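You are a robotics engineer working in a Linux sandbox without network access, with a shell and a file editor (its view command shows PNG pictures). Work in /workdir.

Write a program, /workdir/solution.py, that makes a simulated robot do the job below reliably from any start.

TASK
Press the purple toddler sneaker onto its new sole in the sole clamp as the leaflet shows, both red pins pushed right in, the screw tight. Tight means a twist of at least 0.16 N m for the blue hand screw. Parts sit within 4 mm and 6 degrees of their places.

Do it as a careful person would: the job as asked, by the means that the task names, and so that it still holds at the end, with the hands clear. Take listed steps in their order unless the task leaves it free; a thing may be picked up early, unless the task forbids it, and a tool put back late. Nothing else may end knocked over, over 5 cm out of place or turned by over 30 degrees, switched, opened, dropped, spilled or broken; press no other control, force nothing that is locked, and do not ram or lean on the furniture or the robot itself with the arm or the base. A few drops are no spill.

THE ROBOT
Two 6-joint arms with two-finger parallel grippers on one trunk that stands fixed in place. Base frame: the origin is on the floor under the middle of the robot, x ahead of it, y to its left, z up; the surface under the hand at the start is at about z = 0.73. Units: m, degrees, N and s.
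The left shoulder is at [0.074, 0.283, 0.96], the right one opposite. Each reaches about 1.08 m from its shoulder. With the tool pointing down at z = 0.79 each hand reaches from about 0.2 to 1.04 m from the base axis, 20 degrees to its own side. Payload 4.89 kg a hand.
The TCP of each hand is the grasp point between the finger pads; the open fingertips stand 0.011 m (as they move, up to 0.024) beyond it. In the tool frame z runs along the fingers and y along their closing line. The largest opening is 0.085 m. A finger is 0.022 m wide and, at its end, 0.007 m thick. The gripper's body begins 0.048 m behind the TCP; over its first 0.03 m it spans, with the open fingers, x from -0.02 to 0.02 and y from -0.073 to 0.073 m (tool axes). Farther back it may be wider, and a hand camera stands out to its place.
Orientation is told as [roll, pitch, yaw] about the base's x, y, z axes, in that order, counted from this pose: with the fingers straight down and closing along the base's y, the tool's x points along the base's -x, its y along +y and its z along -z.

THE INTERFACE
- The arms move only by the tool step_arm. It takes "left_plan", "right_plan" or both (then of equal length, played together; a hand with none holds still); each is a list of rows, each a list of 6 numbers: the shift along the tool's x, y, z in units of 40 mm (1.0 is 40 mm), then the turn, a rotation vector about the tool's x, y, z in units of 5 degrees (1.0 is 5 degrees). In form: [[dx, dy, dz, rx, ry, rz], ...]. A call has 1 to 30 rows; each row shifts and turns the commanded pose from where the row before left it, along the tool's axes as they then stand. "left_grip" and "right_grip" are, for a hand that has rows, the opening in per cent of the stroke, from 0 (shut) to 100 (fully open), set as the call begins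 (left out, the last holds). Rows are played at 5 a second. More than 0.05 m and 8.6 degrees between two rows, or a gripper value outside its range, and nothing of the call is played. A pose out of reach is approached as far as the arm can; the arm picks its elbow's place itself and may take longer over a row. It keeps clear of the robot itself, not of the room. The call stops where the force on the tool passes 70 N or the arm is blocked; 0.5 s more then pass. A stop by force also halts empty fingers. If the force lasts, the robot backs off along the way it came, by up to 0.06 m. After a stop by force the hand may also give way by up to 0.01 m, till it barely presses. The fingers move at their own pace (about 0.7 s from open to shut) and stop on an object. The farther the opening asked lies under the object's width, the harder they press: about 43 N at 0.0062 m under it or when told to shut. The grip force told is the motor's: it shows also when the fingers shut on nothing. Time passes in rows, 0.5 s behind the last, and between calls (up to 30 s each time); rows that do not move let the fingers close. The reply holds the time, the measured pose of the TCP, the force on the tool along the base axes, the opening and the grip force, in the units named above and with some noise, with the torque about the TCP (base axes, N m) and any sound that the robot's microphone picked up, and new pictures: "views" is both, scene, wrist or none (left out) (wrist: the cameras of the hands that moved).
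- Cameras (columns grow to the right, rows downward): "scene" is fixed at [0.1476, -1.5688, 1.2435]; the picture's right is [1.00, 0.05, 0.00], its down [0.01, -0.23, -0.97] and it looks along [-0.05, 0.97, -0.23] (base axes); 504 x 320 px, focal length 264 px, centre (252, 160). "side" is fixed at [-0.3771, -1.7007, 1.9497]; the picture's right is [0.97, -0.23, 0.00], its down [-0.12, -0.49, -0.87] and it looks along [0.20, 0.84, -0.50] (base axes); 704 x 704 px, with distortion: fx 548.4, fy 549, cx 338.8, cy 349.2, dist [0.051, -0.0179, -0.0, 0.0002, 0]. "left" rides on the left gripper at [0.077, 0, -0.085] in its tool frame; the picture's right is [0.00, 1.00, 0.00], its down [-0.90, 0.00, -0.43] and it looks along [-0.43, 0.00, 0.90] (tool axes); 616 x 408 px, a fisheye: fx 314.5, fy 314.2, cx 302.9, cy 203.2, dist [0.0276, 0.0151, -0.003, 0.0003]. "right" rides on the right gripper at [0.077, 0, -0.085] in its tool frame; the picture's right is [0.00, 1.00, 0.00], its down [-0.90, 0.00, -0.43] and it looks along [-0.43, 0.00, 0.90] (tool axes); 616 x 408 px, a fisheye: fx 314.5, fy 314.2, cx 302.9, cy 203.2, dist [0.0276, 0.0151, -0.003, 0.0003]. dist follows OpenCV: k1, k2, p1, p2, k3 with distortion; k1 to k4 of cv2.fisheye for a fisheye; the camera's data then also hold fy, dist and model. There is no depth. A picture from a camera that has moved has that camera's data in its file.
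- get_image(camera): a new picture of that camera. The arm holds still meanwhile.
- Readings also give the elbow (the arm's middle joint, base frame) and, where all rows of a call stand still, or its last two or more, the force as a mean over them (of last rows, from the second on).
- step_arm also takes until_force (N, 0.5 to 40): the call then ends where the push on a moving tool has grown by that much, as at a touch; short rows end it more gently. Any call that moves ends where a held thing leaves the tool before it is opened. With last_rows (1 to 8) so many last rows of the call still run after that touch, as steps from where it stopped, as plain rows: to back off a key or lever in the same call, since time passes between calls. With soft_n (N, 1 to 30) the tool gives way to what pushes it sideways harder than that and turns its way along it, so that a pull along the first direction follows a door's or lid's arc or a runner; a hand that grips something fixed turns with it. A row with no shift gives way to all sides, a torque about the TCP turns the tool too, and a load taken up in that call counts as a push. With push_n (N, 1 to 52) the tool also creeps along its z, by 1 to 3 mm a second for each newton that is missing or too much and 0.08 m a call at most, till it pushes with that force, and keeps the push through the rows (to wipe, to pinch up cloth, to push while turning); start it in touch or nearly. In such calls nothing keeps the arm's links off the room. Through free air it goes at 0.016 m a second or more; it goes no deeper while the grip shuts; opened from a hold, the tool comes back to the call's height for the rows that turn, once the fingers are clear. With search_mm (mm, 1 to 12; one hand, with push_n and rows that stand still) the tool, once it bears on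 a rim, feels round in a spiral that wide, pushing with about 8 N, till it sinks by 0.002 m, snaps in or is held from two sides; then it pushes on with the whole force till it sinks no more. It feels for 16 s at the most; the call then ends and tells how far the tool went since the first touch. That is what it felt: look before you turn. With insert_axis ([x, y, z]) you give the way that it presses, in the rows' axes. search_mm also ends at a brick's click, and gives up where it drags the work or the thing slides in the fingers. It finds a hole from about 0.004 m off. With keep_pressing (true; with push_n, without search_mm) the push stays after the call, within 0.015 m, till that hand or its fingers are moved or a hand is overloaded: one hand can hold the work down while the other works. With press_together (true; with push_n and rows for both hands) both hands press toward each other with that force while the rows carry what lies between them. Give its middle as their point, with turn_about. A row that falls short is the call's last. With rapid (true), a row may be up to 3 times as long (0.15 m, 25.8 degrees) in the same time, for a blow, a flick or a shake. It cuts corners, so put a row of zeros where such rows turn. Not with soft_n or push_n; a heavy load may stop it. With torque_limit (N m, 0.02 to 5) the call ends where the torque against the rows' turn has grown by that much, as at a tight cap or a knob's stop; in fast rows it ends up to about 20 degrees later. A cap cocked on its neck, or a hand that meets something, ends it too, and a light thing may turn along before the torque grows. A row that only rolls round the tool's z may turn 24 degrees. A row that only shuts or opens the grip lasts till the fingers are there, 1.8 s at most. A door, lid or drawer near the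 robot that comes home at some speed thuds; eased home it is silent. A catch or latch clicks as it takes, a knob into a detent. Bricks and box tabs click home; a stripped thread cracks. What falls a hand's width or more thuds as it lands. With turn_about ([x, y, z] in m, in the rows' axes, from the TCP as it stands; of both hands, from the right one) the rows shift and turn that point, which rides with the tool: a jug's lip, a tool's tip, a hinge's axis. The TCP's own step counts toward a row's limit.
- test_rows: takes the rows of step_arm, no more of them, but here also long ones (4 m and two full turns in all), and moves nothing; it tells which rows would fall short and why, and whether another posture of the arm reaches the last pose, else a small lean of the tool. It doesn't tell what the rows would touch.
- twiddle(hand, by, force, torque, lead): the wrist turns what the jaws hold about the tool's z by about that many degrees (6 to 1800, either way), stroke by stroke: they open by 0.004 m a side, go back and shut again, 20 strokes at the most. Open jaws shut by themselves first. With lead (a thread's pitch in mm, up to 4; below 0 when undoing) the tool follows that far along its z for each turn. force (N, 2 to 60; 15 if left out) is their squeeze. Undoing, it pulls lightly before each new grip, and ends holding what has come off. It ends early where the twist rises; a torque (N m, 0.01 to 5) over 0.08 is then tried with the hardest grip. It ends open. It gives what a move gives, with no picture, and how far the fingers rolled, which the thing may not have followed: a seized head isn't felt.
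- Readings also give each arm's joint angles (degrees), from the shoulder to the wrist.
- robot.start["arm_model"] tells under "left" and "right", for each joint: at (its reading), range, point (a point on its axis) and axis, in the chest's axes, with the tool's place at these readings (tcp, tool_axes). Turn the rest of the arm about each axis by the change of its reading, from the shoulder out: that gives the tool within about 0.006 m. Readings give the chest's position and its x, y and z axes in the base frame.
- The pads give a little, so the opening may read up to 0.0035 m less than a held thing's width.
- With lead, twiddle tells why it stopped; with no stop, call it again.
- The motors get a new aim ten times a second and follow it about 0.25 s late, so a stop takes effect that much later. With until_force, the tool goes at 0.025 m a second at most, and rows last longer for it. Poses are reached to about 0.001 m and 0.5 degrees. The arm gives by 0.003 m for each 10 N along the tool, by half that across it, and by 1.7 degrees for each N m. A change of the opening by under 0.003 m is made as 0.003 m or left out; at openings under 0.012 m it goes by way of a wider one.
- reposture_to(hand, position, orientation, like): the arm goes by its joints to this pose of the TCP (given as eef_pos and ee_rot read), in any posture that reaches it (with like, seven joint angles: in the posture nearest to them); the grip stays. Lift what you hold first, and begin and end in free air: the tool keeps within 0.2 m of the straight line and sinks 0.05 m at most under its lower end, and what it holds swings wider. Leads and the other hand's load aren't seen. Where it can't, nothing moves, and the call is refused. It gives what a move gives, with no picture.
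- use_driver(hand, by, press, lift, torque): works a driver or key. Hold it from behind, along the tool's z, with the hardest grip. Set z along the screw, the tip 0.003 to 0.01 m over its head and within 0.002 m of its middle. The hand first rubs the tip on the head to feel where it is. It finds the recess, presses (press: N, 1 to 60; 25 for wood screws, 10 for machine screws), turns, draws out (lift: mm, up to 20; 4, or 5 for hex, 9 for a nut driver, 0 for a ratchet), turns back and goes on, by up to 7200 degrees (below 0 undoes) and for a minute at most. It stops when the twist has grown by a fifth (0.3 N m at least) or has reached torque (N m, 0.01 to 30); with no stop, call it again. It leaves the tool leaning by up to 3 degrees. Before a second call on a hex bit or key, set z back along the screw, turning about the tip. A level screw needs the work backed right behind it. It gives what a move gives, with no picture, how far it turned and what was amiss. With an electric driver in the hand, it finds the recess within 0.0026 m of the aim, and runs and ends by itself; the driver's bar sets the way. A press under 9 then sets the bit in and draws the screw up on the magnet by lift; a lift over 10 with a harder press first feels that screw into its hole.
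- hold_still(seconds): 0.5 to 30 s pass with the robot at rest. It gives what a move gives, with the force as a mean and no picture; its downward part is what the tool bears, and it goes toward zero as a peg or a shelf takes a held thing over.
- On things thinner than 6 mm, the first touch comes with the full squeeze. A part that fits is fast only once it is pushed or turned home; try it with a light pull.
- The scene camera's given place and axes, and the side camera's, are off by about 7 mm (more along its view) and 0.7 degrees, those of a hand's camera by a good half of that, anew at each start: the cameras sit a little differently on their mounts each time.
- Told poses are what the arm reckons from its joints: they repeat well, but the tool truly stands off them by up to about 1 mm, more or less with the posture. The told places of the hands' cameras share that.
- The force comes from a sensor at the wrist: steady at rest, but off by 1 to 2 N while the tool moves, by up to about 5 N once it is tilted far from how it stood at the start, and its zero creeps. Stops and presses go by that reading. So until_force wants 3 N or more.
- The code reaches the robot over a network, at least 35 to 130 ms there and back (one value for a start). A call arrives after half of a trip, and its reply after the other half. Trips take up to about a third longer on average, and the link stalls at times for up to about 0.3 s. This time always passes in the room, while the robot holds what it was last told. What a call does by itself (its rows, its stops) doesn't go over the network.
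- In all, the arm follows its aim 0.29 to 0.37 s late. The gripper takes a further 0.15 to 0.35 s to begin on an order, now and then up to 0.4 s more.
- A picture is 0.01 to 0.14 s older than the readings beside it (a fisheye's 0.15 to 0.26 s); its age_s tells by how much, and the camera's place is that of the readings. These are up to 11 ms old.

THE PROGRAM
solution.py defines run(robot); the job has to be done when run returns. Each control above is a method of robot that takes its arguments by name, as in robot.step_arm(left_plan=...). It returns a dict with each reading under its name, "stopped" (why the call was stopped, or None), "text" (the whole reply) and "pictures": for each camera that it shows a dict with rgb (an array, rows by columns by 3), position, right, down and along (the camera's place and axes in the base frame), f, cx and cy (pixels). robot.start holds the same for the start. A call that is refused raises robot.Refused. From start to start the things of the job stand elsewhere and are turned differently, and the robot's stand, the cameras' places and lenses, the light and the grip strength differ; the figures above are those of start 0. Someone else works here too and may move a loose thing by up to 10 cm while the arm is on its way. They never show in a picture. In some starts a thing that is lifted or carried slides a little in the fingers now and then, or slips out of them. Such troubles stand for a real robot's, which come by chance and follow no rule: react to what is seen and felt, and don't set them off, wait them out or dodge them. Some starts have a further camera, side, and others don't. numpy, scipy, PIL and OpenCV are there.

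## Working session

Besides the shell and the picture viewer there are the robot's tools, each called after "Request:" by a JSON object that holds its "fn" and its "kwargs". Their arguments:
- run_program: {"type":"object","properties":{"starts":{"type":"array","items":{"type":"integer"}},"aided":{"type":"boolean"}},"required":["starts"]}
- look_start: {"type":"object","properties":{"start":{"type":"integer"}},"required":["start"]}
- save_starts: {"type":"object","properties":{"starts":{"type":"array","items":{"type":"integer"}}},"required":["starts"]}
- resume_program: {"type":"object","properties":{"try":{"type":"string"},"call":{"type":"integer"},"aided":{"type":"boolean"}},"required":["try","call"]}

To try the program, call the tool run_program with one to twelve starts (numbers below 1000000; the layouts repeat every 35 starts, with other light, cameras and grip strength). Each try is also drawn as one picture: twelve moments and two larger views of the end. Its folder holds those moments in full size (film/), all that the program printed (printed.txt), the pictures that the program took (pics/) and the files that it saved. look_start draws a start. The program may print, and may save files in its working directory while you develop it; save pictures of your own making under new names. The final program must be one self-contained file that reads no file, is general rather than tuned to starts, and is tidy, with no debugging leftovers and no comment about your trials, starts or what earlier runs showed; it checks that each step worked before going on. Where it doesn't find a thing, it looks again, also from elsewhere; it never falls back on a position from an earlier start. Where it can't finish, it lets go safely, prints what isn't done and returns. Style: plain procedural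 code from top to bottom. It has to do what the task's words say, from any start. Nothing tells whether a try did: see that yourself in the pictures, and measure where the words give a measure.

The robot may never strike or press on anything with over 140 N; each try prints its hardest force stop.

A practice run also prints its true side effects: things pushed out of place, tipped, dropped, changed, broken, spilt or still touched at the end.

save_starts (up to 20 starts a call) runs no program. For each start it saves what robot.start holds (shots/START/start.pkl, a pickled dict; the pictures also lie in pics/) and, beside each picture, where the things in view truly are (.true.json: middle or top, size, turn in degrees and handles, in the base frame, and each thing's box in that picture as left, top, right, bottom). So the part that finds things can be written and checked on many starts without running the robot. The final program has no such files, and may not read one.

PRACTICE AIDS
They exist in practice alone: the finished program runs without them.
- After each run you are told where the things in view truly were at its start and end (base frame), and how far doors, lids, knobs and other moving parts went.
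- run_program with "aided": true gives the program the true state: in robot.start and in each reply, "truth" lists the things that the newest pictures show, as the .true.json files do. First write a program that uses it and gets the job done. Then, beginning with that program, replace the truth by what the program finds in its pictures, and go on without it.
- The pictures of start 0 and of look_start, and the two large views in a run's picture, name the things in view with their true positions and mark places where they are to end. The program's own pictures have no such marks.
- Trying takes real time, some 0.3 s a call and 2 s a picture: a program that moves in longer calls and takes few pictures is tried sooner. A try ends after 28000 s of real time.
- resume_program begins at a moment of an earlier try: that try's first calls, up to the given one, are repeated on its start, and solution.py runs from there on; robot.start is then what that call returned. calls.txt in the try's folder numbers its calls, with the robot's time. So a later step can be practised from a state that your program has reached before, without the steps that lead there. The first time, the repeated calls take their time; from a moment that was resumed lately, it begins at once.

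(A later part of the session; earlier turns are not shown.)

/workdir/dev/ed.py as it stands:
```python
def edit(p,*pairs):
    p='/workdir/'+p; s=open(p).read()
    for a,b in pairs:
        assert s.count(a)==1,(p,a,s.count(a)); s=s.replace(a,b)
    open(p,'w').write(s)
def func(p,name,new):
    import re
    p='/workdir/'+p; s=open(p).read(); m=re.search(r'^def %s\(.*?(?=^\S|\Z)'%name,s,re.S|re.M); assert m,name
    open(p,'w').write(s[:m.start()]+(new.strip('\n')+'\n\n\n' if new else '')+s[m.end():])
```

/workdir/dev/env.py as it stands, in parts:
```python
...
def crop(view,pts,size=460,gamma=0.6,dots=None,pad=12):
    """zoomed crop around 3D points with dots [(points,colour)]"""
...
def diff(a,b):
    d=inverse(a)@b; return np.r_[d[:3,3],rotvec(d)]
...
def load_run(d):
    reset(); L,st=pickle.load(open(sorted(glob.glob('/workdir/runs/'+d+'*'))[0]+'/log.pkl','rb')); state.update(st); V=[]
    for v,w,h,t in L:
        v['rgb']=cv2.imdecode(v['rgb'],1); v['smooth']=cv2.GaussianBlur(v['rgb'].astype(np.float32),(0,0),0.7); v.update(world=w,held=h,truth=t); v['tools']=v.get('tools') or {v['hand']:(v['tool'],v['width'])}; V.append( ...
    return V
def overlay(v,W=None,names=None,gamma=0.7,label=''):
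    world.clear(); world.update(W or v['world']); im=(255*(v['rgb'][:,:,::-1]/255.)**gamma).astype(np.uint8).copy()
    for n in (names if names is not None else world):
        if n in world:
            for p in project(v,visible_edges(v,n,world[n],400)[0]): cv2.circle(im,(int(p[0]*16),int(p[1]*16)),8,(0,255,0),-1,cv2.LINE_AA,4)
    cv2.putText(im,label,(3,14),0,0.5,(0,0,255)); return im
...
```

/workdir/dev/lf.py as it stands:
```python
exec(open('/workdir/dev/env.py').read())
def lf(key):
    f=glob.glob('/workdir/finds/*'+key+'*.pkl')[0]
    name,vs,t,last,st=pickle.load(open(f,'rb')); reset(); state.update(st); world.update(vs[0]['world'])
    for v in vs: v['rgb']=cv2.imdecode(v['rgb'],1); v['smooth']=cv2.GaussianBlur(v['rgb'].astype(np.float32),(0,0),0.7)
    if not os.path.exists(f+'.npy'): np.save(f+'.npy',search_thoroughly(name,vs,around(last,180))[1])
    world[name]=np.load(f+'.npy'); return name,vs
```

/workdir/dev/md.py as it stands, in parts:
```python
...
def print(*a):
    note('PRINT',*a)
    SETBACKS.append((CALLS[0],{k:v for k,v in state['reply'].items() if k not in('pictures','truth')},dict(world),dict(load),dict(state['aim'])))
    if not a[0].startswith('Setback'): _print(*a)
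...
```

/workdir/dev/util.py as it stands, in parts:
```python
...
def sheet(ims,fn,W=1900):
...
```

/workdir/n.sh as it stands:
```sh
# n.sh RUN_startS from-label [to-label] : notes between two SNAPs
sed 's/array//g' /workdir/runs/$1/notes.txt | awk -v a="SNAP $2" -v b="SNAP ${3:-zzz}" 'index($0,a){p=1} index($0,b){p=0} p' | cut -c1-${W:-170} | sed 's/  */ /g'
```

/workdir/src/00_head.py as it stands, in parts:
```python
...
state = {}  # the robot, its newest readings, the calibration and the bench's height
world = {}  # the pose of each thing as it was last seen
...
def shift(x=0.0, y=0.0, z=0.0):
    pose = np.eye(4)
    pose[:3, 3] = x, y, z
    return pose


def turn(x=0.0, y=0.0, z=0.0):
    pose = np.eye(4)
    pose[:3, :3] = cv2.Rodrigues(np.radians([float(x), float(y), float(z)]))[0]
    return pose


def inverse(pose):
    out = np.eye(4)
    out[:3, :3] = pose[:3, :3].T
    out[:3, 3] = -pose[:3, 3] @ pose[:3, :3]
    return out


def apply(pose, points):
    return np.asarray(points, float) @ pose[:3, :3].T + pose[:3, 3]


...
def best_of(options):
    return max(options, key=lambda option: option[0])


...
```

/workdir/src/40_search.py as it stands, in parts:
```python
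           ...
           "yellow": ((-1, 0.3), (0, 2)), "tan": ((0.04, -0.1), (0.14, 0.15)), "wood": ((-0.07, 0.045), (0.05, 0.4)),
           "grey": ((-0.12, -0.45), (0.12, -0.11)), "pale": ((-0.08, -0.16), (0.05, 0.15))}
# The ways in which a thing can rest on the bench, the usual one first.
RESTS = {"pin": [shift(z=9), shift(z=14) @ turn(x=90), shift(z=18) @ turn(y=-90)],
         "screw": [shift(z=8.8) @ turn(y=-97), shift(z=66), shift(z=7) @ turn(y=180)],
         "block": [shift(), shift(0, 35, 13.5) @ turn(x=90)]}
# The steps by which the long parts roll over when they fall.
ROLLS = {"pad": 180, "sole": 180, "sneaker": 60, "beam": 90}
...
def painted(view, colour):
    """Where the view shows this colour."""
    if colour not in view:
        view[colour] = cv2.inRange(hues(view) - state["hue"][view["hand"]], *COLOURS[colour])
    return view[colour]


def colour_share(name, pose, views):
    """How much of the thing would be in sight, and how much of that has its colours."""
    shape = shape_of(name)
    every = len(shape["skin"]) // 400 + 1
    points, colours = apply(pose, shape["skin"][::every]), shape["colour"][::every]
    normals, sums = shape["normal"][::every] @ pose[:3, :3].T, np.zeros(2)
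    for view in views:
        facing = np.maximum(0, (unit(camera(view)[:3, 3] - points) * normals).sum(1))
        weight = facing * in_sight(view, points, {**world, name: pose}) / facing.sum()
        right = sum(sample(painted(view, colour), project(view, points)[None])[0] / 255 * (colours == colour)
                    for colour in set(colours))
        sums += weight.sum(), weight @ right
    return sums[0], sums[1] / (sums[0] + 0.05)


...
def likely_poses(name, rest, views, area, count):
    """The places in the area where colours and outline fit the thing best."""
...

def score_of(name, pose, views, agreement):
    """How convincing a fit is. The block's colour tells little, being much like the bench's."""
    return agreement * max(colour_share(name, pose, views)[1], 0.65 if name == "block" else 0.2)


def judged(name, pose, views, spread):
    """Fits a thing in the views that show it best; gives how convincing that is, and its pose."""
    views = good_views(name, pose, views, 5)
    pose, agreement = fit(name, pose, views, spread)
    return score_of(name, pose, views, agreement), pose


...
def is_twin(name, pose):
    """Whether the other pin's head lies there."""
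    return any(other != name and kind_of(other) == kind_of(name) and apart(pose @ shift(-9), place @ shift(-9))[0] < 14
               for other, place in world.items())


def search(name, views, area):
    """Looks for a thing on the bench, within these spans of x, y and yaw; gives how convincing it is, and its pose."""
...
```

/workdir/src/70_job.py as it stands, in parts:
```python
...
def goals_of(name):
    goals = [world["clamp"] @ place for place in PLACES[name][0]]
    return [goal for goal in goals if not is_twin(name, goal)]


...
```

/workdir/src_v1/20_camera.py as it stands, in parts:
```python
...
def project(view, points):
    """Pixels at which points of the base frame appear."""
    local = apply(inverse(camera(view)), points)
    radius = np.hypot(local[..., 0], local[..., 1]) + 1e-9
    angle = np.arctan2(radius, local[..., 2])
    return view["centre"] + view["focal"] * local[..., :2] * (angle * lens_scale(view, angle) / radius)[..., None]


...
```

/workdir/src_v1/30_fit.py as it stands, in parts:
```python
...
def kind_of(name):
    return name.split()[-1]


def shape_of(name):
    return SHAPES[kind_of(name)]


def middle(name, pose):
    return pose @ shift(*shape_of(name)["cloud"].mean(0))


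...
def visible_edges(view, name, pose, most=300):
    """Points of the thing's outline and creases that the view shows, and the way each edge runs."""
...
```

View /workdir/v/a.png

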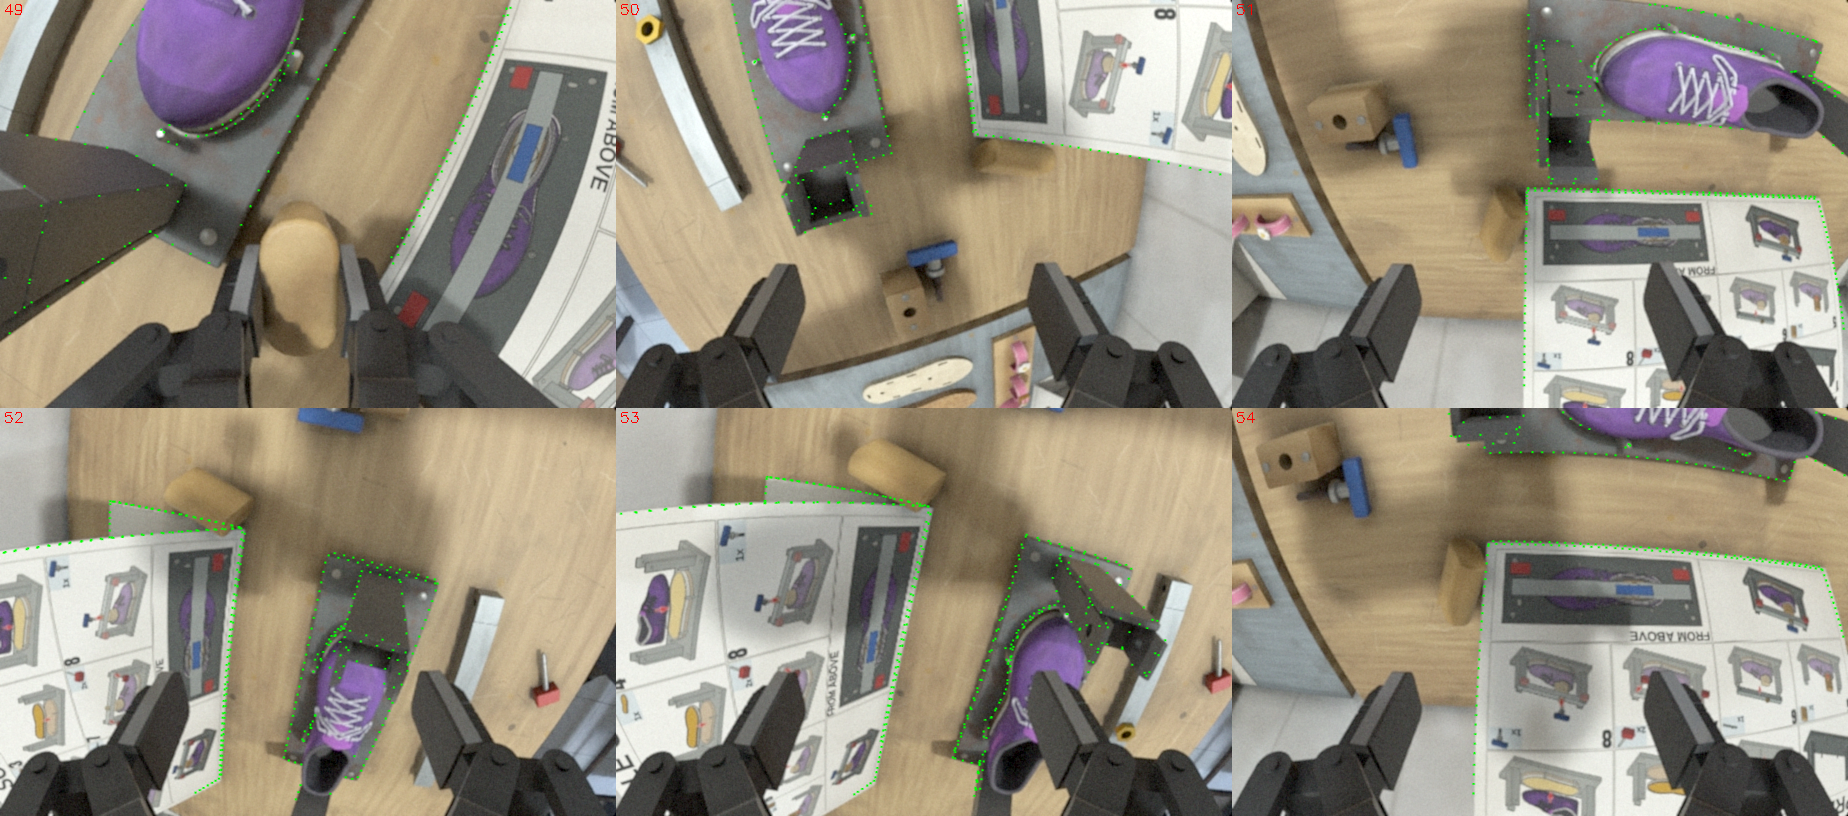

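```bash
cd /workdir && cat dev/finds.py dev/tfind.py; python dev/finds.py 026; ls finds/*.pkl | wc -l; ls finds/*.pkl | sed 's/.*\///; s/.pkl//' | tr '\n' ' '
```

```text
# collects every first find() after a setback into a compact data set
exec(open('/workdir/dev/env.py').read())
import re
os.makedirs('/workdir/finds',exist_ok=True)
for d in sorted(glob.glob('/workdir/runs/0*')):
    run=os.path.basename(d)
    if run[:3]<sys.argv[1] or not os.path.exists(d+'/notes.txt'): continue
    L=open(d+'/notes.txt').read().split('\n'); V=None; seen=[]
    for a,b in zip(L,L[1:]):
        m=re.match(r'\[c\d+ v(\d+)\] find ((?:first |second )?\w+) ([\d.]+)',b)
        if not m: continue
        k=int(re.match(r'\[c\d+ v(\d+)\]',a).group(1))+1; name=m.group(2)
        V=V or load_run(run); vs=V[k:min(k+3,int(m.group(1))+1)]
        t=list({tuple(t['centre']):t for v in vs for t in v['truth'] or [] if KIND.get(t['name'])==kind_of(name)}.values())
        key=(name,[tuple(np.round(x['centre'],2)) for x in t])
        if not t or key in seen: continue
        seen.append(key)
        T=vs[0]['tools'][vs[0]['hand']][0]; last=T[:3,3]+T[:3,2]*(state['bench']-T[2,3])/T[2,2]
        out=[{**{q:x for q,x in v.items() if q!='smooth'},'rgb':cv2.imencode('.png',v['rgb'])[1]} for v in vs]
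        pickle.dump((name,out,t,last,{q:state[q] for q in('mount','bench','hue')}),open('/workdir/finds/%s_%03d.pkl'%(run,k),'wb'))
        print(run,k,name,m.group(3),[(x['centre'],x['tilt']) for x in t])
exec(open('/workdir/dev/env.py').read())
ims=[]
for f in sorted(glob.glob('/workdir/finds/*.pkl')):
    if sys.argv[2:] and not any(a in f for a in sys.argv[2:]): continue
    name,vs,t,last,st=pickle.load(open(f,'rb'))
    if max(x['tilt'] for x in t)<int(sys.argv[1]): continue
    reset(); state.update(st); world.update(vs[0]['world'])
    for v in vs: v['rgb']=cv2.imdecode(v['rgb'],1); v['smooth']=cv2.GaussianBlur(v['rgb'].astype(np.float32),(0,0),0.7)
    t0=time.time(); score,pose=search_thoroughly(name,vs,around(last,180))
    if pose is None: print(f,'none'); continue
    C=shape_of(name)['cloud']; c=apply(pose,(C.min(0)+C.max(0))/2); x=min(t,key=lambda x:length(1000*np.array(x['centre'])-c))
    print(os.path.basename(f)[:-4],name,'%.2f'%score,'col %.2f'%colour_share(name,pose,vs)[1],(c-1000*np.array(x['centre'])).round(),'tilt',round(np.degrees(np.arccos(np.clip(pose[2,2],-1,1)))),x['tilt'],'%.0fs'%(time.time()-t0),flush=True)
    v=good_views(name,pose,vs,1)[0]; im=crop(v,apply(pose,C),300,dots=[(visible_edges(v,name,pose,500)[0],(0,255,0))],pad=25,gamma=0.8)
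    if im is not None: cv2.putText(im,os.path.basename(f)[:-4],(3,14),0,0.5,(0,0,255)); ims.append(im)
sheet(ims,'/workdir/v/a.png',1820)
026_start17 41 sneaker 0.47 [([0.721, 0.112, 0.77], 34)]
026_start17 44 sneaker 0.51 [([0.702, 0.103, 0.758], 0)]
026_start17 50 sneaker 0.47 [([0.712, 0.085, 0.777], 13)]
026_start17 67 block 0.47 [([0.96, -0.065, 0.743], 90)]
026_start17 70 block 0.47 [([0.967, -0.089, 0.743], 90)]
026_start17 76 block 0.46 [([0.97, -0.033, 0.743], 90)]
026_start17 79 block 0.48 [([0.974, -0.002, 0.743], 90)]
026_start17 85 block 0.47 [([0.754, -0.07, 0.765], 0)]
026_start2 50 block 0.43 [([1.03, -0.194, 0.755], 90)]
026_start32 81 second pin 0.49 [([0.772, 0.195, 0.739], 0), ([0.856, -0.14, 0.865], 0)]
026_start34 37 sneaker 0.44 [([0.854, -0.202, 0.758], 0)]
026_start34 47 sneaker 0.53 [([0.689, 0.078, 0.758], 0)]
026_start42 27 sole 0.57 [([0.81, 0.265, 0.735], 0)]
026_start42 64 beam 0.55 [([0.96, 0.12, 0.745], 0)]
135
019_start2_035 020_start0_022 020_start0_077 020_start0_081 020_start19_026 020_start23_036 020_start23_081 020_start24_016 020_start24_031 020_start24_055 020_start29_026 020_start29_051 020_start29_065 020_start2_046 020_start2_051 020_start33_016 020_start6_060 021_start11_015 021_start11_021 021_start11_027 021_start11_039 021_start11_056 021_start14_017 021_start14_034 021_start16_017 021_start16_035 021_start16_076 021_start16_115 021_start16_132 021_start24_017 021_start24_023 021_start24_040 021_start24_046 021_start6_017 021_start6_034 021_start6_051 021_start6_068 021_start6_074 021_start6_080 021_start6_097 021_start6_114 021_start8_017 021_start8_023 021_start8_049 022_start17_037 022_start17_043 022_start18_016 022_start24_028 022_start24_043 022_start2_039 022_start2_045 022_start2_071 022_start5_027 022_start6_015 022_start6_098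 025_start22_017 025_start22_034 025_start22_037 025_start22_040 025_start22_050 025_start25_017 025_start25_027 025_start25_037 025_start25_054 025_start25_071 025_start25_088 025_start25_094 025_start25_100 025_start25_117 025_start26_017 025_start26_034 025_start26_043 025_start26_060 025_start26_077 025_start26_081 025_start26_084 025_start26_090 025_start27_017 025_start27_034 025_start27_051 025_start27_065 025_start27_071 025_start27_077 025_start27_094 025_start27_103 025_start27_120 025_start27_123 025_start27_126 025_start27_140 025_start27_146 025_start27_161 025_start27_164 025_start27_170 025_start27_176 025_start27_193 025_start27_196 025_start27_202 025_start27_205 025_start27_220 025_start28_017 025_start28_023 025_start28_033 025_start28_060 025_start28_063 025_start28_094 025_start28_097 025_start28_103 025_start30_017 025_start30_020 025_start30_026 025_start30_043 025_start30_046 025_start30_049 025_start30_052 025_start30_055 025_start30_072 025_start30_075 025_start30_084 025_start30_101 025_start30_118 025_start30_139 026_start17_041 026_start17_044 026_start17_050 026_start17_067 026_start17_070 026_start17_076 026_start17_079 026_start17_085 026_start2_050 026_start32_081 026_start34_037 026_start34_047 026_start42_027 026_start42_064 
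```

```bash
cd /workdir && python - <<'E'
exec(open('dev/ed.py').read())
edit('src/40_search.py',('''"pale": ((-0.08, -0.16), (0.05, 0.15))}''','''"pale": ((-0.08, -0.16), (0.05, 0.15)), "warm": ((-0.1, -0.1), (0.1, 0.5))}'''),
('''"block": [shift(), shift(0, 35, 13.5) @ turn(x=90)]}''','''"block": [shift(), shift(0, 35, 13.5) @ turn(x=90), shift(-35, 0, 26) @ turn(y=90)]}'''),
('''def colour_share(name, pose, views):
    """How much of the thing would be in sight, and how much of that has its colours."""''','''def colour_share(name, pose, views, tint=None):
    """How much of the thing would be in sight, and how much of that has its colours, or this tint."""'''),
('''painted(view, colour), project(view, points)[None])''','''painted(view, tint or colour), project(view, points)[None])'''))
func('src/40_search.py','score_of','''
def score_of(name, pose, views, agreement):
    """How convincing a fit is: less so where the thing would be mostly hidden or sunk into the bench.

    The block is often no yellower than the bench, so any warm colour counts for it.
    """
    seen, share = colour_share(name, pose, views)
    share = max(share, 0.2, 0.65 * colour_share(name, pose, views, "warm")[1] if name == "block" else 0)
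    sunk = state["bench"] - apply(pose, shape_of(name)["cloud"])[:, 2].min()
    return agreement * share * min(1, seen / (0.25 * len(views) + 0.01)) * np.clip(1.5 - sunk / 8, 0, 1)
''')
E
(timeout 570 python dev/tfind.py 0 026_start2 026_start17_06 026_start17_07 025_start28 025_start27_0 > /tmp/a.txt &  timeout 570 python dev/tfind.py 0 021_start6 021_start16 025_start25 025_start26_0 > /tmp/b.txt; wait); cat /tmp/a.txt /tmp/b.txt
```

```text
025_start27_017 pad 0.46 col 0.98 [-0. -1. -1.] tilt 10 11 21s
025_start27_034 sole 0.47 col 0.77 [ 0. -1.  1.] tilt 17 18 24s
025_start27_051 sneaker 0.47 col 0.89 [-1. -0.  1.] tilt 0 0 44s
025_start27_065 sneaker 0.45 col 0.87 [-1. -0.  2.] tilt 1 0 49s
025_start27_071 block 0.51 col 0.98 [-0. -0.  1.] tilt 90 90 17s
025_start27_077 block 0.45 col 0.97 [-0.  0.  0.] tilt 0 0 23s
025_start27_094 beam 0.62 col 0.91 [-2. -1.  2.] tilt 81 89 32s
025_start28_017 pad 0.60 col 0.93 [ 1. -1.  1.] tilt 1 0 18s
025_start28_023 sole 0.59 col 0.88 [1. 0. 0.] tilt 6 6 20s
025_start28_033 sole 0.50 col 0.81 [ 0. -1. -0.] tilt 0 0 18s
025_start28_060 sneaker 0.37 col 0.82 [-1. -1.  0.] tilt 57 57 50s
025_start28_063 sneaker 0.17 col 0.63 [ 119. -227.   -2.] tilt 156 6 45s
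025_start28_094 block 0.48 col 0.98 [0. 1. 0.] tilt 90 90 18s
025_start28_097 block 0.46 col 0.98 [-0. -0.  0.] tilt 90 90 20s
025_start28_103 block 0.47 col 0.98 [0. 0. 0.] tilt 90 90 21s
026_start17_067 block 0.47 col 0.95 [-1.  1.  1.] tilt 90 90 29s
026_start17_070 block 0.47 col 0.97 [-2.  1.  1.] tilt 90 90 29s
026_start17_076 block 0.46 col 0.95 [-3.  1.  2.] tilt 89 90 28s
026_start17_079 block 0.48 col 0.96 [-1.  0.  1.] tilt 90 90 32s
026_start2_050 block 0.19 col 0.93 [-1.  4.  1.] tilt 90 90 17s
021_start16_017 pad 0.45 col 0.97 [ 0. -1. -1.] tilt 33 34 22s
021_start16_035 pad 0.46 col 0.97 [ 0. -1. -1.] tilt 32 32 22s
021_start16_076 pad 0.47 col 0.97 [ 0. -1. -1.] tilt 31 32 15s
021_start16_115 pad 0.49 col 0.98 [-0. -1. -0.] tilt 18 18 19s
021_start16_132 sole 0.62 col 0.96 [ 0. -2. -0.] tilt 159 156 17s
021_start6_017 pad 0.37 col 0.60 [-0. -1.  1.] tilt 7 7 16s
021_start6_034 sole 0.39 col 0.67 [ 0. -1. -0.] tilt 15 15 23s
021_start6_051 sneaker 0.52 col 0.89 [-0. -1.  2.] tilt 10 10 49s
021_start6_068 block 0.37 col 0.64 [0. 0. 1.] tilt 90 90 20s
021_start6_074 block 0.60 col 0.91 [-1.  1.  4.] tilt 88 90 18s
021_start6_080 block 0.42 col 0.94 [ 0. -0.  1.] tilt 0 0 20s
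021_start6_097 beam 0.53 col 0.93 [ 1. -1.  1.] tilt 0 0 31s
021_start6_114 first pin 0.47 col 0.95 [ 1. -0.  1.] tilt 90 90 16s
025_start25_017 pad 0.56 col 0.97 [-0.  0. -1.] tilt 9 11 24s
025_start25_027 pad 0.53 col 0.98 [-0.  0. -0.] tilt 0 0 19s
025_start25_037 pad 0.51 col 0.97 [-0.  1. -0.] tilt 0 0 16s
025_start25_054 sole 0.55 col 0.78 [ 1.  0. -1.] tilt 6 7 23s
025_start25_071 sneaker 0.52 col 0.92 [2. 2. 1.] tilt 22 22 45s
025_start25_088 block 0.43 col 0.74 [-0.  1. -0.] tilt 90 90 22s
025_start25_094 block 0.52 col 0.94 [ 1.  1. -0.] tilt 90 90 23s
025_start25_100 block 0.47 col 0.97 [ 1.  1. -1.] tilt 0 180 21s
025_start25_117 beam 0.50 col 0.93 [-5.  1.  5.] tilt 4 90 28s
025_start26_017 pad 0.60 col 0.93 [-0. -2. -1.] tilt 10 10 20s
025_start26_034 sole 0.60 col 0.87 [ 0. -1.  0.] tilt 157 155 19s
025_start26_043 sole 0.46 col 0.74 [ 1.  0. -2.] tilt 0 0 15s
```

```bash
cd /workdir && cat > /tmp/t.py <<'E'
exec(open('/workdir/dev/lf.py').read())
ims=[]
for key in ('026_start2_050','025_start25_117'):
    f=glob.glob('/workdir/finds/*'+key+'*.npy')
    for x in f: os.remove(x)
    name,vs=lf(key); P=world[name]; print(P[:3,3],P[:3,:3])
    C=shape_of(name)['cloud']
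    for v in vs:
        ims.append(crop(v,apply(P,C),500,dots=[(visible_edges(v,name,P,500)[0],(0,255,0))],pad=25,gamma=0.8))
    for roll in range(-40,41,10) if name=='block' else range(0,360,90):
        c=middle(name,shift()); Q=P@c@(turn(z=roll) if name=='block' else turn(x=roll))@inverse(c)
        s,Q=judged(name,Q,vs,(3,3,3,5,5,5)); print(roll,round(s,2),diff(P,Q),colour_share(name,Q,vs))
sheet([i for i in ims if i is not None],'/workdir/v/a.png',1520)
E
python /tmp/t.py
```

```text
[1063.07 -199.62  755.56] [[-0.   -0.28 -0.96]
 [ 0.   -0.96  0.28]
 [-1.    0.    0.  ]]
-40 0.15 [ -1.42  -8.28  -0.45 -13.27  -1.53 -35.71] (np.float64(2.905248666603936), np.float64(0.8938951341464748))
-30 0.15 [ -0.83  -5.15  -1.08   3.31   1.88 -26.31] (np.float64(2.813716716871753), np.float64(0.7896969418728728))
-20 0.19 [ -0.53  -3.74  -0.91   3.85   1.12 -16.9 ] (np.float64(2.8837239377532966), np.float64(0.8271169865504089))
-10 0.19 [-0.31 -2.25 -0.84  3.68  1.   -9.11] (np.float64(2.9411618270322997), np.float64(0.8468807772511937))
0 0.24 [ 0.06 -0.38 -1.03  1.36  0.93  7.28] (np.float64(3.0), np.float64(0.9076712243605769))
10 0.35 [-1.8   5.71  0.03  3.75 -0.28 26.94] (np.float64(3.0), np.float64(0.950804226410878))
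20 0.36 [-1.72  5.67 -0.02  3.68 -0.36 27.78] (np.float64(2.9999999999999996), np.float64(0.9491159914107061))
30 0.36 [-1.59  5.62 -0.04  3.59 -0.48 28.73] (np.float64(3.0), np.float64(0.9475521433387782))
40 0.35 [-1.46  5.58 -0.11  3.54 -0.56 29.61] (np.float64(3.0), np.float64(0.9446565154316793))
[858.12 -18.84 855.23] [[ 0.01  1.    0.08]
 [-1.    0.01 -0.  ]
 [-0.   -0.08  1.  ]]
0 0.5 [-0.01 -0.05  0.02 -0.1   0.02  0.03] (np.float64(1.1380317268756033), np.float64(0.927225217352861))
90 0.51 [ 0.09 11.63 11.21 94.71 -0.03 -0.  ] (np.float64(1.1972310041876215), np.float64(0.9152962505972723))
180 0.52 [  0.3   -0.33  22.63 179.89   0.14  -0.1 ] (np.float64(1.0927390034538162), np.float64(0.9235592542224343))
270 0.6 [  0.48 -10.83   9.62 -85.36  -0.02  -0.01] (np.float64(1.2457371323274018), np.float64(0.9494996538143912))
```

View /workdir/v/a.png

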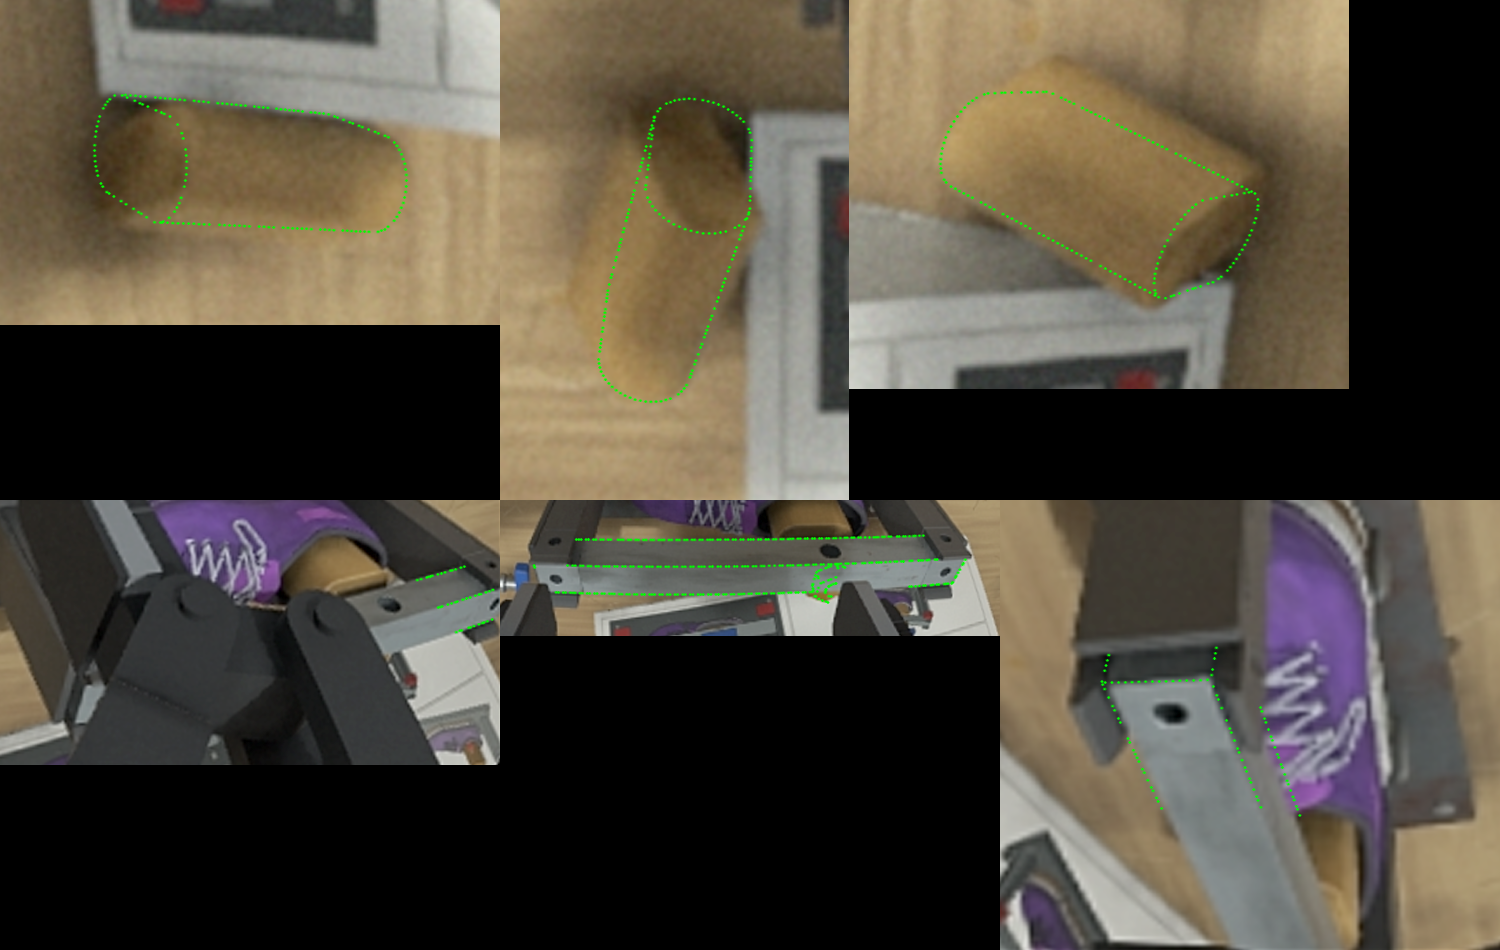

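```bash
cd /workdir && python - <<'E'
exec(open('dev/ed.py').read())
func('src/40_search.py','search_thoroughly','''
def search_thoroughly(name, views, area):
    """Like search, for a part that may have fallen: it may lie any side up, lean on something or be in the clamp."""
    flat, pose = search(name, views, area)
    guesses = [pose] * (flat > 0) + goals_of(name)
    guesses += [guess for rest in tumbles(name) for guess in likely_poses(name, rest, views, area, 2)]
    chance, centre, options = np.random.default_rng(0), middle(name, shift()), []
    extent = shape_of(name)["cloud"].var(0)
    looseness = np.minimum(1.3, 32 / np.sqrt(extent.sum() - extent))
    for jolt in (22, 18, 12, 6, 0):
        options += [judged(name, guess, views, np.array([6, 6, 8, 12, 12, 10]) * (jolt + 8) / 30) for guess in guesses]
        options = sorted((option for option in options if not is_twin(name, option[1])), key=lambda option: -option[0])
        changes = [(guess, turn(*jolt * chance.normal(0, looseness))) for _, guess in options[:5] * 2 + options[:1] * 3]
        changes += [(guess, roll) for _, guess in options[:1 + (name != "sneaker")] for roll in rolls(name)[1:]]
        guesses = [guess @ centre @ change @ inverse(centre) for guess, change in changes]
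    return best_of([(flat, pose)] + [option for option in options if option[0] > flat + 0.05])
''')
func('src/40_search.py','tumbles','''
def rolls(name):
    return [turn(x=angle) for angle in range(0, 360, ROLLS.get(name, 360))]


def tumbles(name):
    """The usual rests of a part rolled about its length, on the bench and as if on top of something."""
    spins = [rest @ roll for rest in RESTS.get(kind_of(name), [shift()]) for roll in rolls(name)]
    return [shift(z=height - apply(spin, shape_of(name)["cloud"])[:, 2].min()) @ spin for spin in spins for height in (2, 20, 38)]
''')
E
rm -f finds/*.npy
(python dev/tfind.py 0 019 020 021 022 026_start2 > /tmp/a.txt 2>&1 &  python dev/tfind.py 0 025 026_start17 026_start3 026_start4 > /tmp/b.txt 2>&1; wait) 
```

```text
(no output)
```

```bash
cd /workdir; cat /tmp/a.txt /tmp/b.txt | tail -30
```

```text
Traceback (most recent call last):
  File "/workdir/dev/tfind.py", line 9, in <module>
    t0=time.time(); score,pose=search_thoroughly(name,vs,around(last,180))
                               ~~~~~~~~~~~~~~~~~^^^^^^^^^^^^^^^^^^^^^^^^^^
  File "/workdir/src/40_search.py", line 178, in search_thoroughly
    guesses = [pose] * (flat > 0) + goals_of(name)
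              ~~~~~~~^~~~~~~~~~~~
TypeError: can't multiply sequence by non-int of type 'numpy.bool'
Traceback (most recent call last):
  File "/workdir/dev/tfind.py", line 9, in <module>
    t0=time.time(); score,pose=search_thoroughly(name,vs,around(last,180))
                               ~~~~~~~~~~~~~~~~~^^^^^^^^^^^^^^^^^^^^^^^^^^
  File "/workdir/src/40_search.py", line 178, in search_thoroughly
    guesses = [pose] * (flat > 0) + goals_of(name)
              ~~~~~~~^~~~~~~~~~~~
TypeError: can't multiply sequence by non-int of type 'numpy.bool'
```

```bash
cd /workdir && sed -i 's/guesses = \[pose\] \* (flat > 0) + goals_of(name)/guesses = goals_of(name) + ([pose] if flat else [])/' src/40_search.py && export OMP_NUM_THREADS=1 OPENBLAS_NUM_THREADS=1 && (nohup python dev/tfind.py 0 019 020 021 022 026_start2 > /tmp/a.txt 2>&1 &  nohup python dev/tfind.py 0 025 026_start17 026_start3 026_start4 > /tmp/b.txt 2>&1 &) ; sleep 60; cat /tmp/a.txt /tmp/b.txt; sh n.sh 026_start17 sneaker beam | head -70
```

```text
019_start2_035 sneaker 0.44 col 0.82 [1. 0. 2.] tilt 1 0 23s
020_start0_022 pad 0.57 col 0.97 [ 0. -0. -0.] tilt 3 0 9s
020_start0_077 second pin 0.47 col 0.94 [-1. -1.  0.] tilt 0 0 11s
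020_start0_081 second pin 0.52 col 0.94 [-0.  0.  0.] tilt 0 0 11s
025_start22_017 pad 0.49 col 0.92 [1. 1. 0.] tilt 55 55 9s
025_start22_034 pad 0.52 col 0.95 [1. 1. 1.] tilt 54 54 9s
025_start22_037 pad 0.49 col 0.96 [ 0. -0.  2.] tilt 54 54 9s
025_start22_040 pad 0.50 col 0.91 [-1. -1.  2.] tilt 12 13 9s
025_start22_050 pad 0.43 col 0.94 [-0.  1.  2.] tilt 0 0 9s
025_start25_017 pad 0.56 col 0.97 [-0.  0. -1.] tilt 9 11 10s
[c82 v35] SNAP sneaker wall 561 cpu 68
[c82 v35] plan sneaker True False 0.30 12.00 [-0.34 -0.01 -0.94] [ 0.01 0.34 -0.94]
[c86 v36] pick sneaker right 0.40 [ 0.83 1.25 0. 0. 0. -0.42] 0.40 [(([ 805., -232., 758.]), 3.0, 0)]
[c89 v37] between 0.23 None [-0.43 1.41 -0.01]
[c90 v37] shut 56 50.00 12.60 [-0.13 1.93 1.53]
[c91 v38] load 0.33 0.91 [ 0.68 -1.01 -0.32 -0.24 0.32 0.24] 50.00
[c98 v40] load 0.11 0.91 [ 0.41 0.92 1.99 -0.36 0.55 -0.8 ] 50.00
[c98 v40] PRINT Setback: the sneaker cannot be made out in the fingers wall 647 cpu 79
[c113 v43] find sneaker 0.47 [732.22 102.56 746.58 -31.93 -14.82 43.74] [(([721., 112., 770.]), 46.0, 34)]
[c113 v43] shove sneaker left [826.2 147.92 758.51] [-59.89 -16.05 0. ]
[c118 v43] shoved False [-59.7 -16.52 -0.71] [ 1.5 -0.5 -1.3]
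[c128 v46] find sneaker 0.51 [701.54 103.43 731.93 -0.85 0.52 50.52] [(([702., 103., 758.]), 50.0, 0)]
[c128 v46] plan sneaker True False 5.39 12.00 [-0. -0.02 -1. ] [ 0. 0. -1.]
[c132 v47] pick sneaker left 0.35 [-1.32 -0.83 -0.03 0. 0. -0.16] 0.31 [(([702., 103., 758.]), 50.0, 0)]
[c135 v48] between 0.25 None [ 0.2 -1.19 0.75]
[c136 v48] shut 52 44.50 6.30 [-0.16 -0.64 1.08]
[c137 v49] load 0.25 0.88 [ 3. -0.64 3.46 0.48 -2.22 -0.65] 44.50
[c139 v49] PRINT Setback: stopped in row 17 (left hand): the held thing left the tool; the commanded pose is now the measured one wall 899 cpu 140
[c149 v52] find sneaker 0.47 [717.8 82.99 750.71 -18.19 0.69 139.53] [(([712., 85., 777.]), 139.0, 13)]
[c149 v52] plan sneaker True False 0.06 12.00 [ 0.1 0.02 -1. ] [-0.01 -0.17 -0.98]
[c152 v53] pick sneaker left 0.35 [-0.21 -0.44 -0.08 -0.01 -0. 0.03] 0.18 [(([712., 85., 777.]), 139.0, 13)]
[c155 v54] between 0.29 None [-0.17 -1.02 -0.09]
[c156 v54] shut 56 47.10 5.50 [-0.98 -0.48 2.64]
[c157 v55] load 0.24 0.82 [-1.76 -3.43 -0.02 -0.04 -0.28 -2.46] 47.10
[c164 v57] load 0.21 0.82 [ 1.25 -0.78 -1.88 1.55 0.93 0.61] 46.00
[c167 v59] load 0.21 0.82 [ 3.9 0.85 0.72 0.41 -4.2 1.16] 46.00
[c170 v59] down True [-0.08 0.61 0.85] [-0.2 -0.1 1.1]
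[c172 v61] load 0.29 0.82 [ 0.44 0.34 0.18 1.22 -0.9 0.69] 46.40
[c172 v61] seated [-0.01 -0.09 1.01 1.1 -1.06 0.52]
[c176 v63] after 0.39 [-1.85 2.69 0.29 0.99 0.79 0.7 ] [(([862., -18., 794.]), -89.0, 0)]
[c176 v63] SNAP block wall 1059 cpu 172
[c176 v63] plan block True False 0.67 12.00 [ 0.3 0.4 -0.87] [ 0. 0.5 -0.87]
[c182 v64] pick block right 0.51 [ 0.04 -0.35 0. 0. 0. -0.19] 0.51 [(([ 985., -110., 765.]), -128.0, 0)]
[c185 v65] between 0.41 None [-1.04 -1.88 0.93]
[c186 v65] shut 27 26.80 23.30 [-1.15 -1.88 1. ]
[c187 v66] load 0.35 1.00 [ 0.26 -0.31 0.05 -0.01 -0.04 0.08] 26.80
[c189 v66] PRINT Setback: stopped in row 2 (right hand): the held thing left the tool; the commanded pose is now the measured one wall 1089 cpu 176
[c199 v69] find block 0.47 [939.37 -34.86 743.57 87.18 26.31 26.31] [(([960., -65., 743.]), -146.0, 90)]
[c199 v69] shove block right [937.87 -11.16 776.14] [ 9.32 -34.77 0. ]
[c203 v69] shoved False [ 10.53 -35.14 0.36] [-0.1 -0.7 1.7]
[c212 v72] find block 0.47 [ 982.9 -117.68 743.57 30.27 -109.91 -109.91] [(([967., -89., 743.]), -149.0, 90)]
[c212 v72] shove block right [ 969.35 -153.56 758.64] [ 0. 46. 0.]
[c216 v72] shoved False [-0.35 45.86 -0.44] [-0.2 -2.2 0.1]
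[c226 v75] find block 0.48 [947.93 -25.53 743.57 88.77 17.39 17.39] [(([963., -59., 743.]), -158.0, 90)]
[c226 v75] shove block right [ 959.97 -113.4 776.14] [ 9.32 34.77 0. ]
[c231 v75] shoved False [10.43 34.3 1.26] [-1.4 -4. 3.5]
[c240 v78] find block 0.46 [ 980.8 -64.45 744.28 28.63 -114.65 -119.38] [(([970., -33., 743.]), -158.0, 90)]
[c240 v78] shove block right [961.68 -99.2 758.42] [ 0. 46. 0.]
[c245 v78] shoved False [ 0.42 45.7 0.38] [-0.9 -1.4 0.4]
[c254 v81] find block 0.48 [964.33 31.95 743.57 89.5 11.11 11.11] [(([974., -2., 743.]), -166.0, 90)]
[c254 v81] plan block False False 7.45 12.00 [ 0.19 -0.74 -0.64] [ 0.64 -0. -0.77]
[c259 v82] pick block left 0.60 [ 1.65 0. -0.25 -0. -0.7 -0. ] 0.60 [(([974., -2., 743.]), -166.0, 90)]
[c262 v83] between 0.36 None [-0.35 -1.64 0.69]
[c263 v83] shut 52 52.10 22.00 [-0.41 -1.63 0.83]
[c264 v84] load 0.34 1.00 [ 0.05 0.77 0.59 0.07 -0.61 0.23] 52.10
[c278 v87] find block 0.47 [752.55 -69.76 730.07 0. 0. 89.84] [(([754., -70., 765.]), 90.0, 0)]
[c278 v87] plan block True False 0.30 12.00 [ 0. 0.34 -0.94] [ 0. 0.34 -0.94]
[c281 v88] pick block right 0.46 [ 0.39 -0.01 0. 0. 0. 0.17] 0.48 [(([754., -70., 765.]), 90.0, 0)]
[c284 v89] between 0.37 None [-1.28 -1.22 0.96]
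[c285 v89] shut 27 26.80 22.90 [-1.35 -1.2 1.1 ]
[c286 v90] load 0.42 1.00 [-0.73 0.55 0.06 -0.24 0.21 -0.02] 26.80
[c292 v92] load 0.51 1.00 [ 0.16 -1.14 0.01 -0.64 1.88 -0.14] 26.80
[c295 v94] load 0.50 1.00 [-0.21 -0.17 -0. 0. -0.04 -0.21] 26.80
[c298 v94] down True [-0.69 0.11 0.01] [-1.2 -1.1 1.2]
[c300 v96] load 0.43 1.00 [-0.17 0.37 0.44 0.21 0.43 0.02] 26.80
[c300 v96] seated [-0.15 1.11 0.64 0.27 0.59 -0.13]
[c304 v98] after 0.42 [-0.27 0.6 0.18 -0.46 0.1 -0.18] [(([859., 20., 809.]), 90.0, 0)]
```

```bash
cd /workdir && sh n.sh 026_start34 sneaker block | head -30; cat > /tmp/t.py <<'E'
exec(open('/workdir/dev/env.py').read())
ims=[]
for r,idx in (('026_start17',(38,39,40)),('026_start34',(42,45,46))):
    V=load_run(r); ims+=[overlay(V[i],names=['sneaker'],label=str(i)) for i in idx]
sheet(ims,'/workdir/v/b.png')
E
python /tmp/t.py
```

```text
[c84 v35] SNAP sneaker wall 576 cpu 70
[c84 v35] plan sneaker True False 0.30 12.00 [-0.34 0.01 -0.94] [ 0.01 0.34 -0.94]
[c89 v36] pick sneaker right 0.01 [-1.48 -7.98 0. 0. 0. -4.2 ] 0.44 [(([ 854., -202., 758.]), 0.0, 0)]
[c89 v36] PRINT Setback: the sneaker is no longer where it was wall 596 cpu 73
[c96 v39] find sneaker 0.44 [ 854.9 -201.81 730.15 0. 0. 0.66] [(([ 854., -202., 758.]), 0.0, 0)]
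[c96 v39] plan sneaker True False 7.88 12.00 [-0.17 0.01 -0.98] [ 0. 0.17 -0.98]
[c99 v40] pick sneaker right 0.42 [0.98 0.02 0. 0. 0. 0.11] 0.42 [(([ 854., -202., 758.]), 0.0, 0)]
[c102 v41] between 0.35 None [ 0.62 -0.25 0.29]
[c103 v41] shut 52 44.20 13.20 [ 0.25 -0.6 2.08]
[c104 v42] load 0.28 0.87 [-1.78 2.58 -0.49 0.12 0.75 1.47] 44.20
[c111 v44] load 0.18 0.87 [-3.88 -0.72 -0.16 1. 4.57 -0.55] 43.50
[c114 v46] load 0.31 0.87 [ -1.55 4.12 -11.73 0.46 8.45 2.65] 43.50
[c114 v46] PRINT Setback: the sneaker has shifted too far in the fingers wall 754 cpu 109
[c132 v49] find sneaker 0.53 [690.02 78.63 730.15 0. 0. 90.38] [(([689., 78., 758.]), 90.0, 0)]
[c132 v49] plan sneaker True False 0.08 12.00 [ 0. 0.17 -0.98] [-0.01 -0.17 -0.98]
[c135 v50] pick sneaker left 0.33 [-1.41 0.07 0. 0. 0. 0.25] 0.33 [(([689., 78., 758.]), 90.0, 0)]
[c138 v51] between 0.23 None [0.42 0.17 0.72]
[c139 v51] shut 56 49.60 21.70 [-0.51 0.09 2.82]
[c140 v52] load 0.38 0.89 [ 1.7 -2.63 1.1 -0.08 -0.57 0.65] 49.90
[c146 v54] load 0.35 0.89 [-0.13 0.63 0.49 1.51 1.06 -0.39] 49.90
[c149 v56] load 0.37 0.89 [ 0.26 0.18 0.13 0.5 0.07 -0.21] 49.90
[c152 v56] down True [0.49 0.02 1.27] [-0.3 0.1 -0.4]
[c154 v58] load 0.34 0.89 [-0.04 -0.06 0.17 -0.15 0.35 -0.04] 49.90
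[c154 v58] seated [ 0.11 0.35 1.51 -0.02 0.19 0.09]
[c158 v60] after 0.41 [-0.03 0.84 0.96 1.03 0.41 -0.69] [(([860., -20., 794.]), -91.0, 0)]
```

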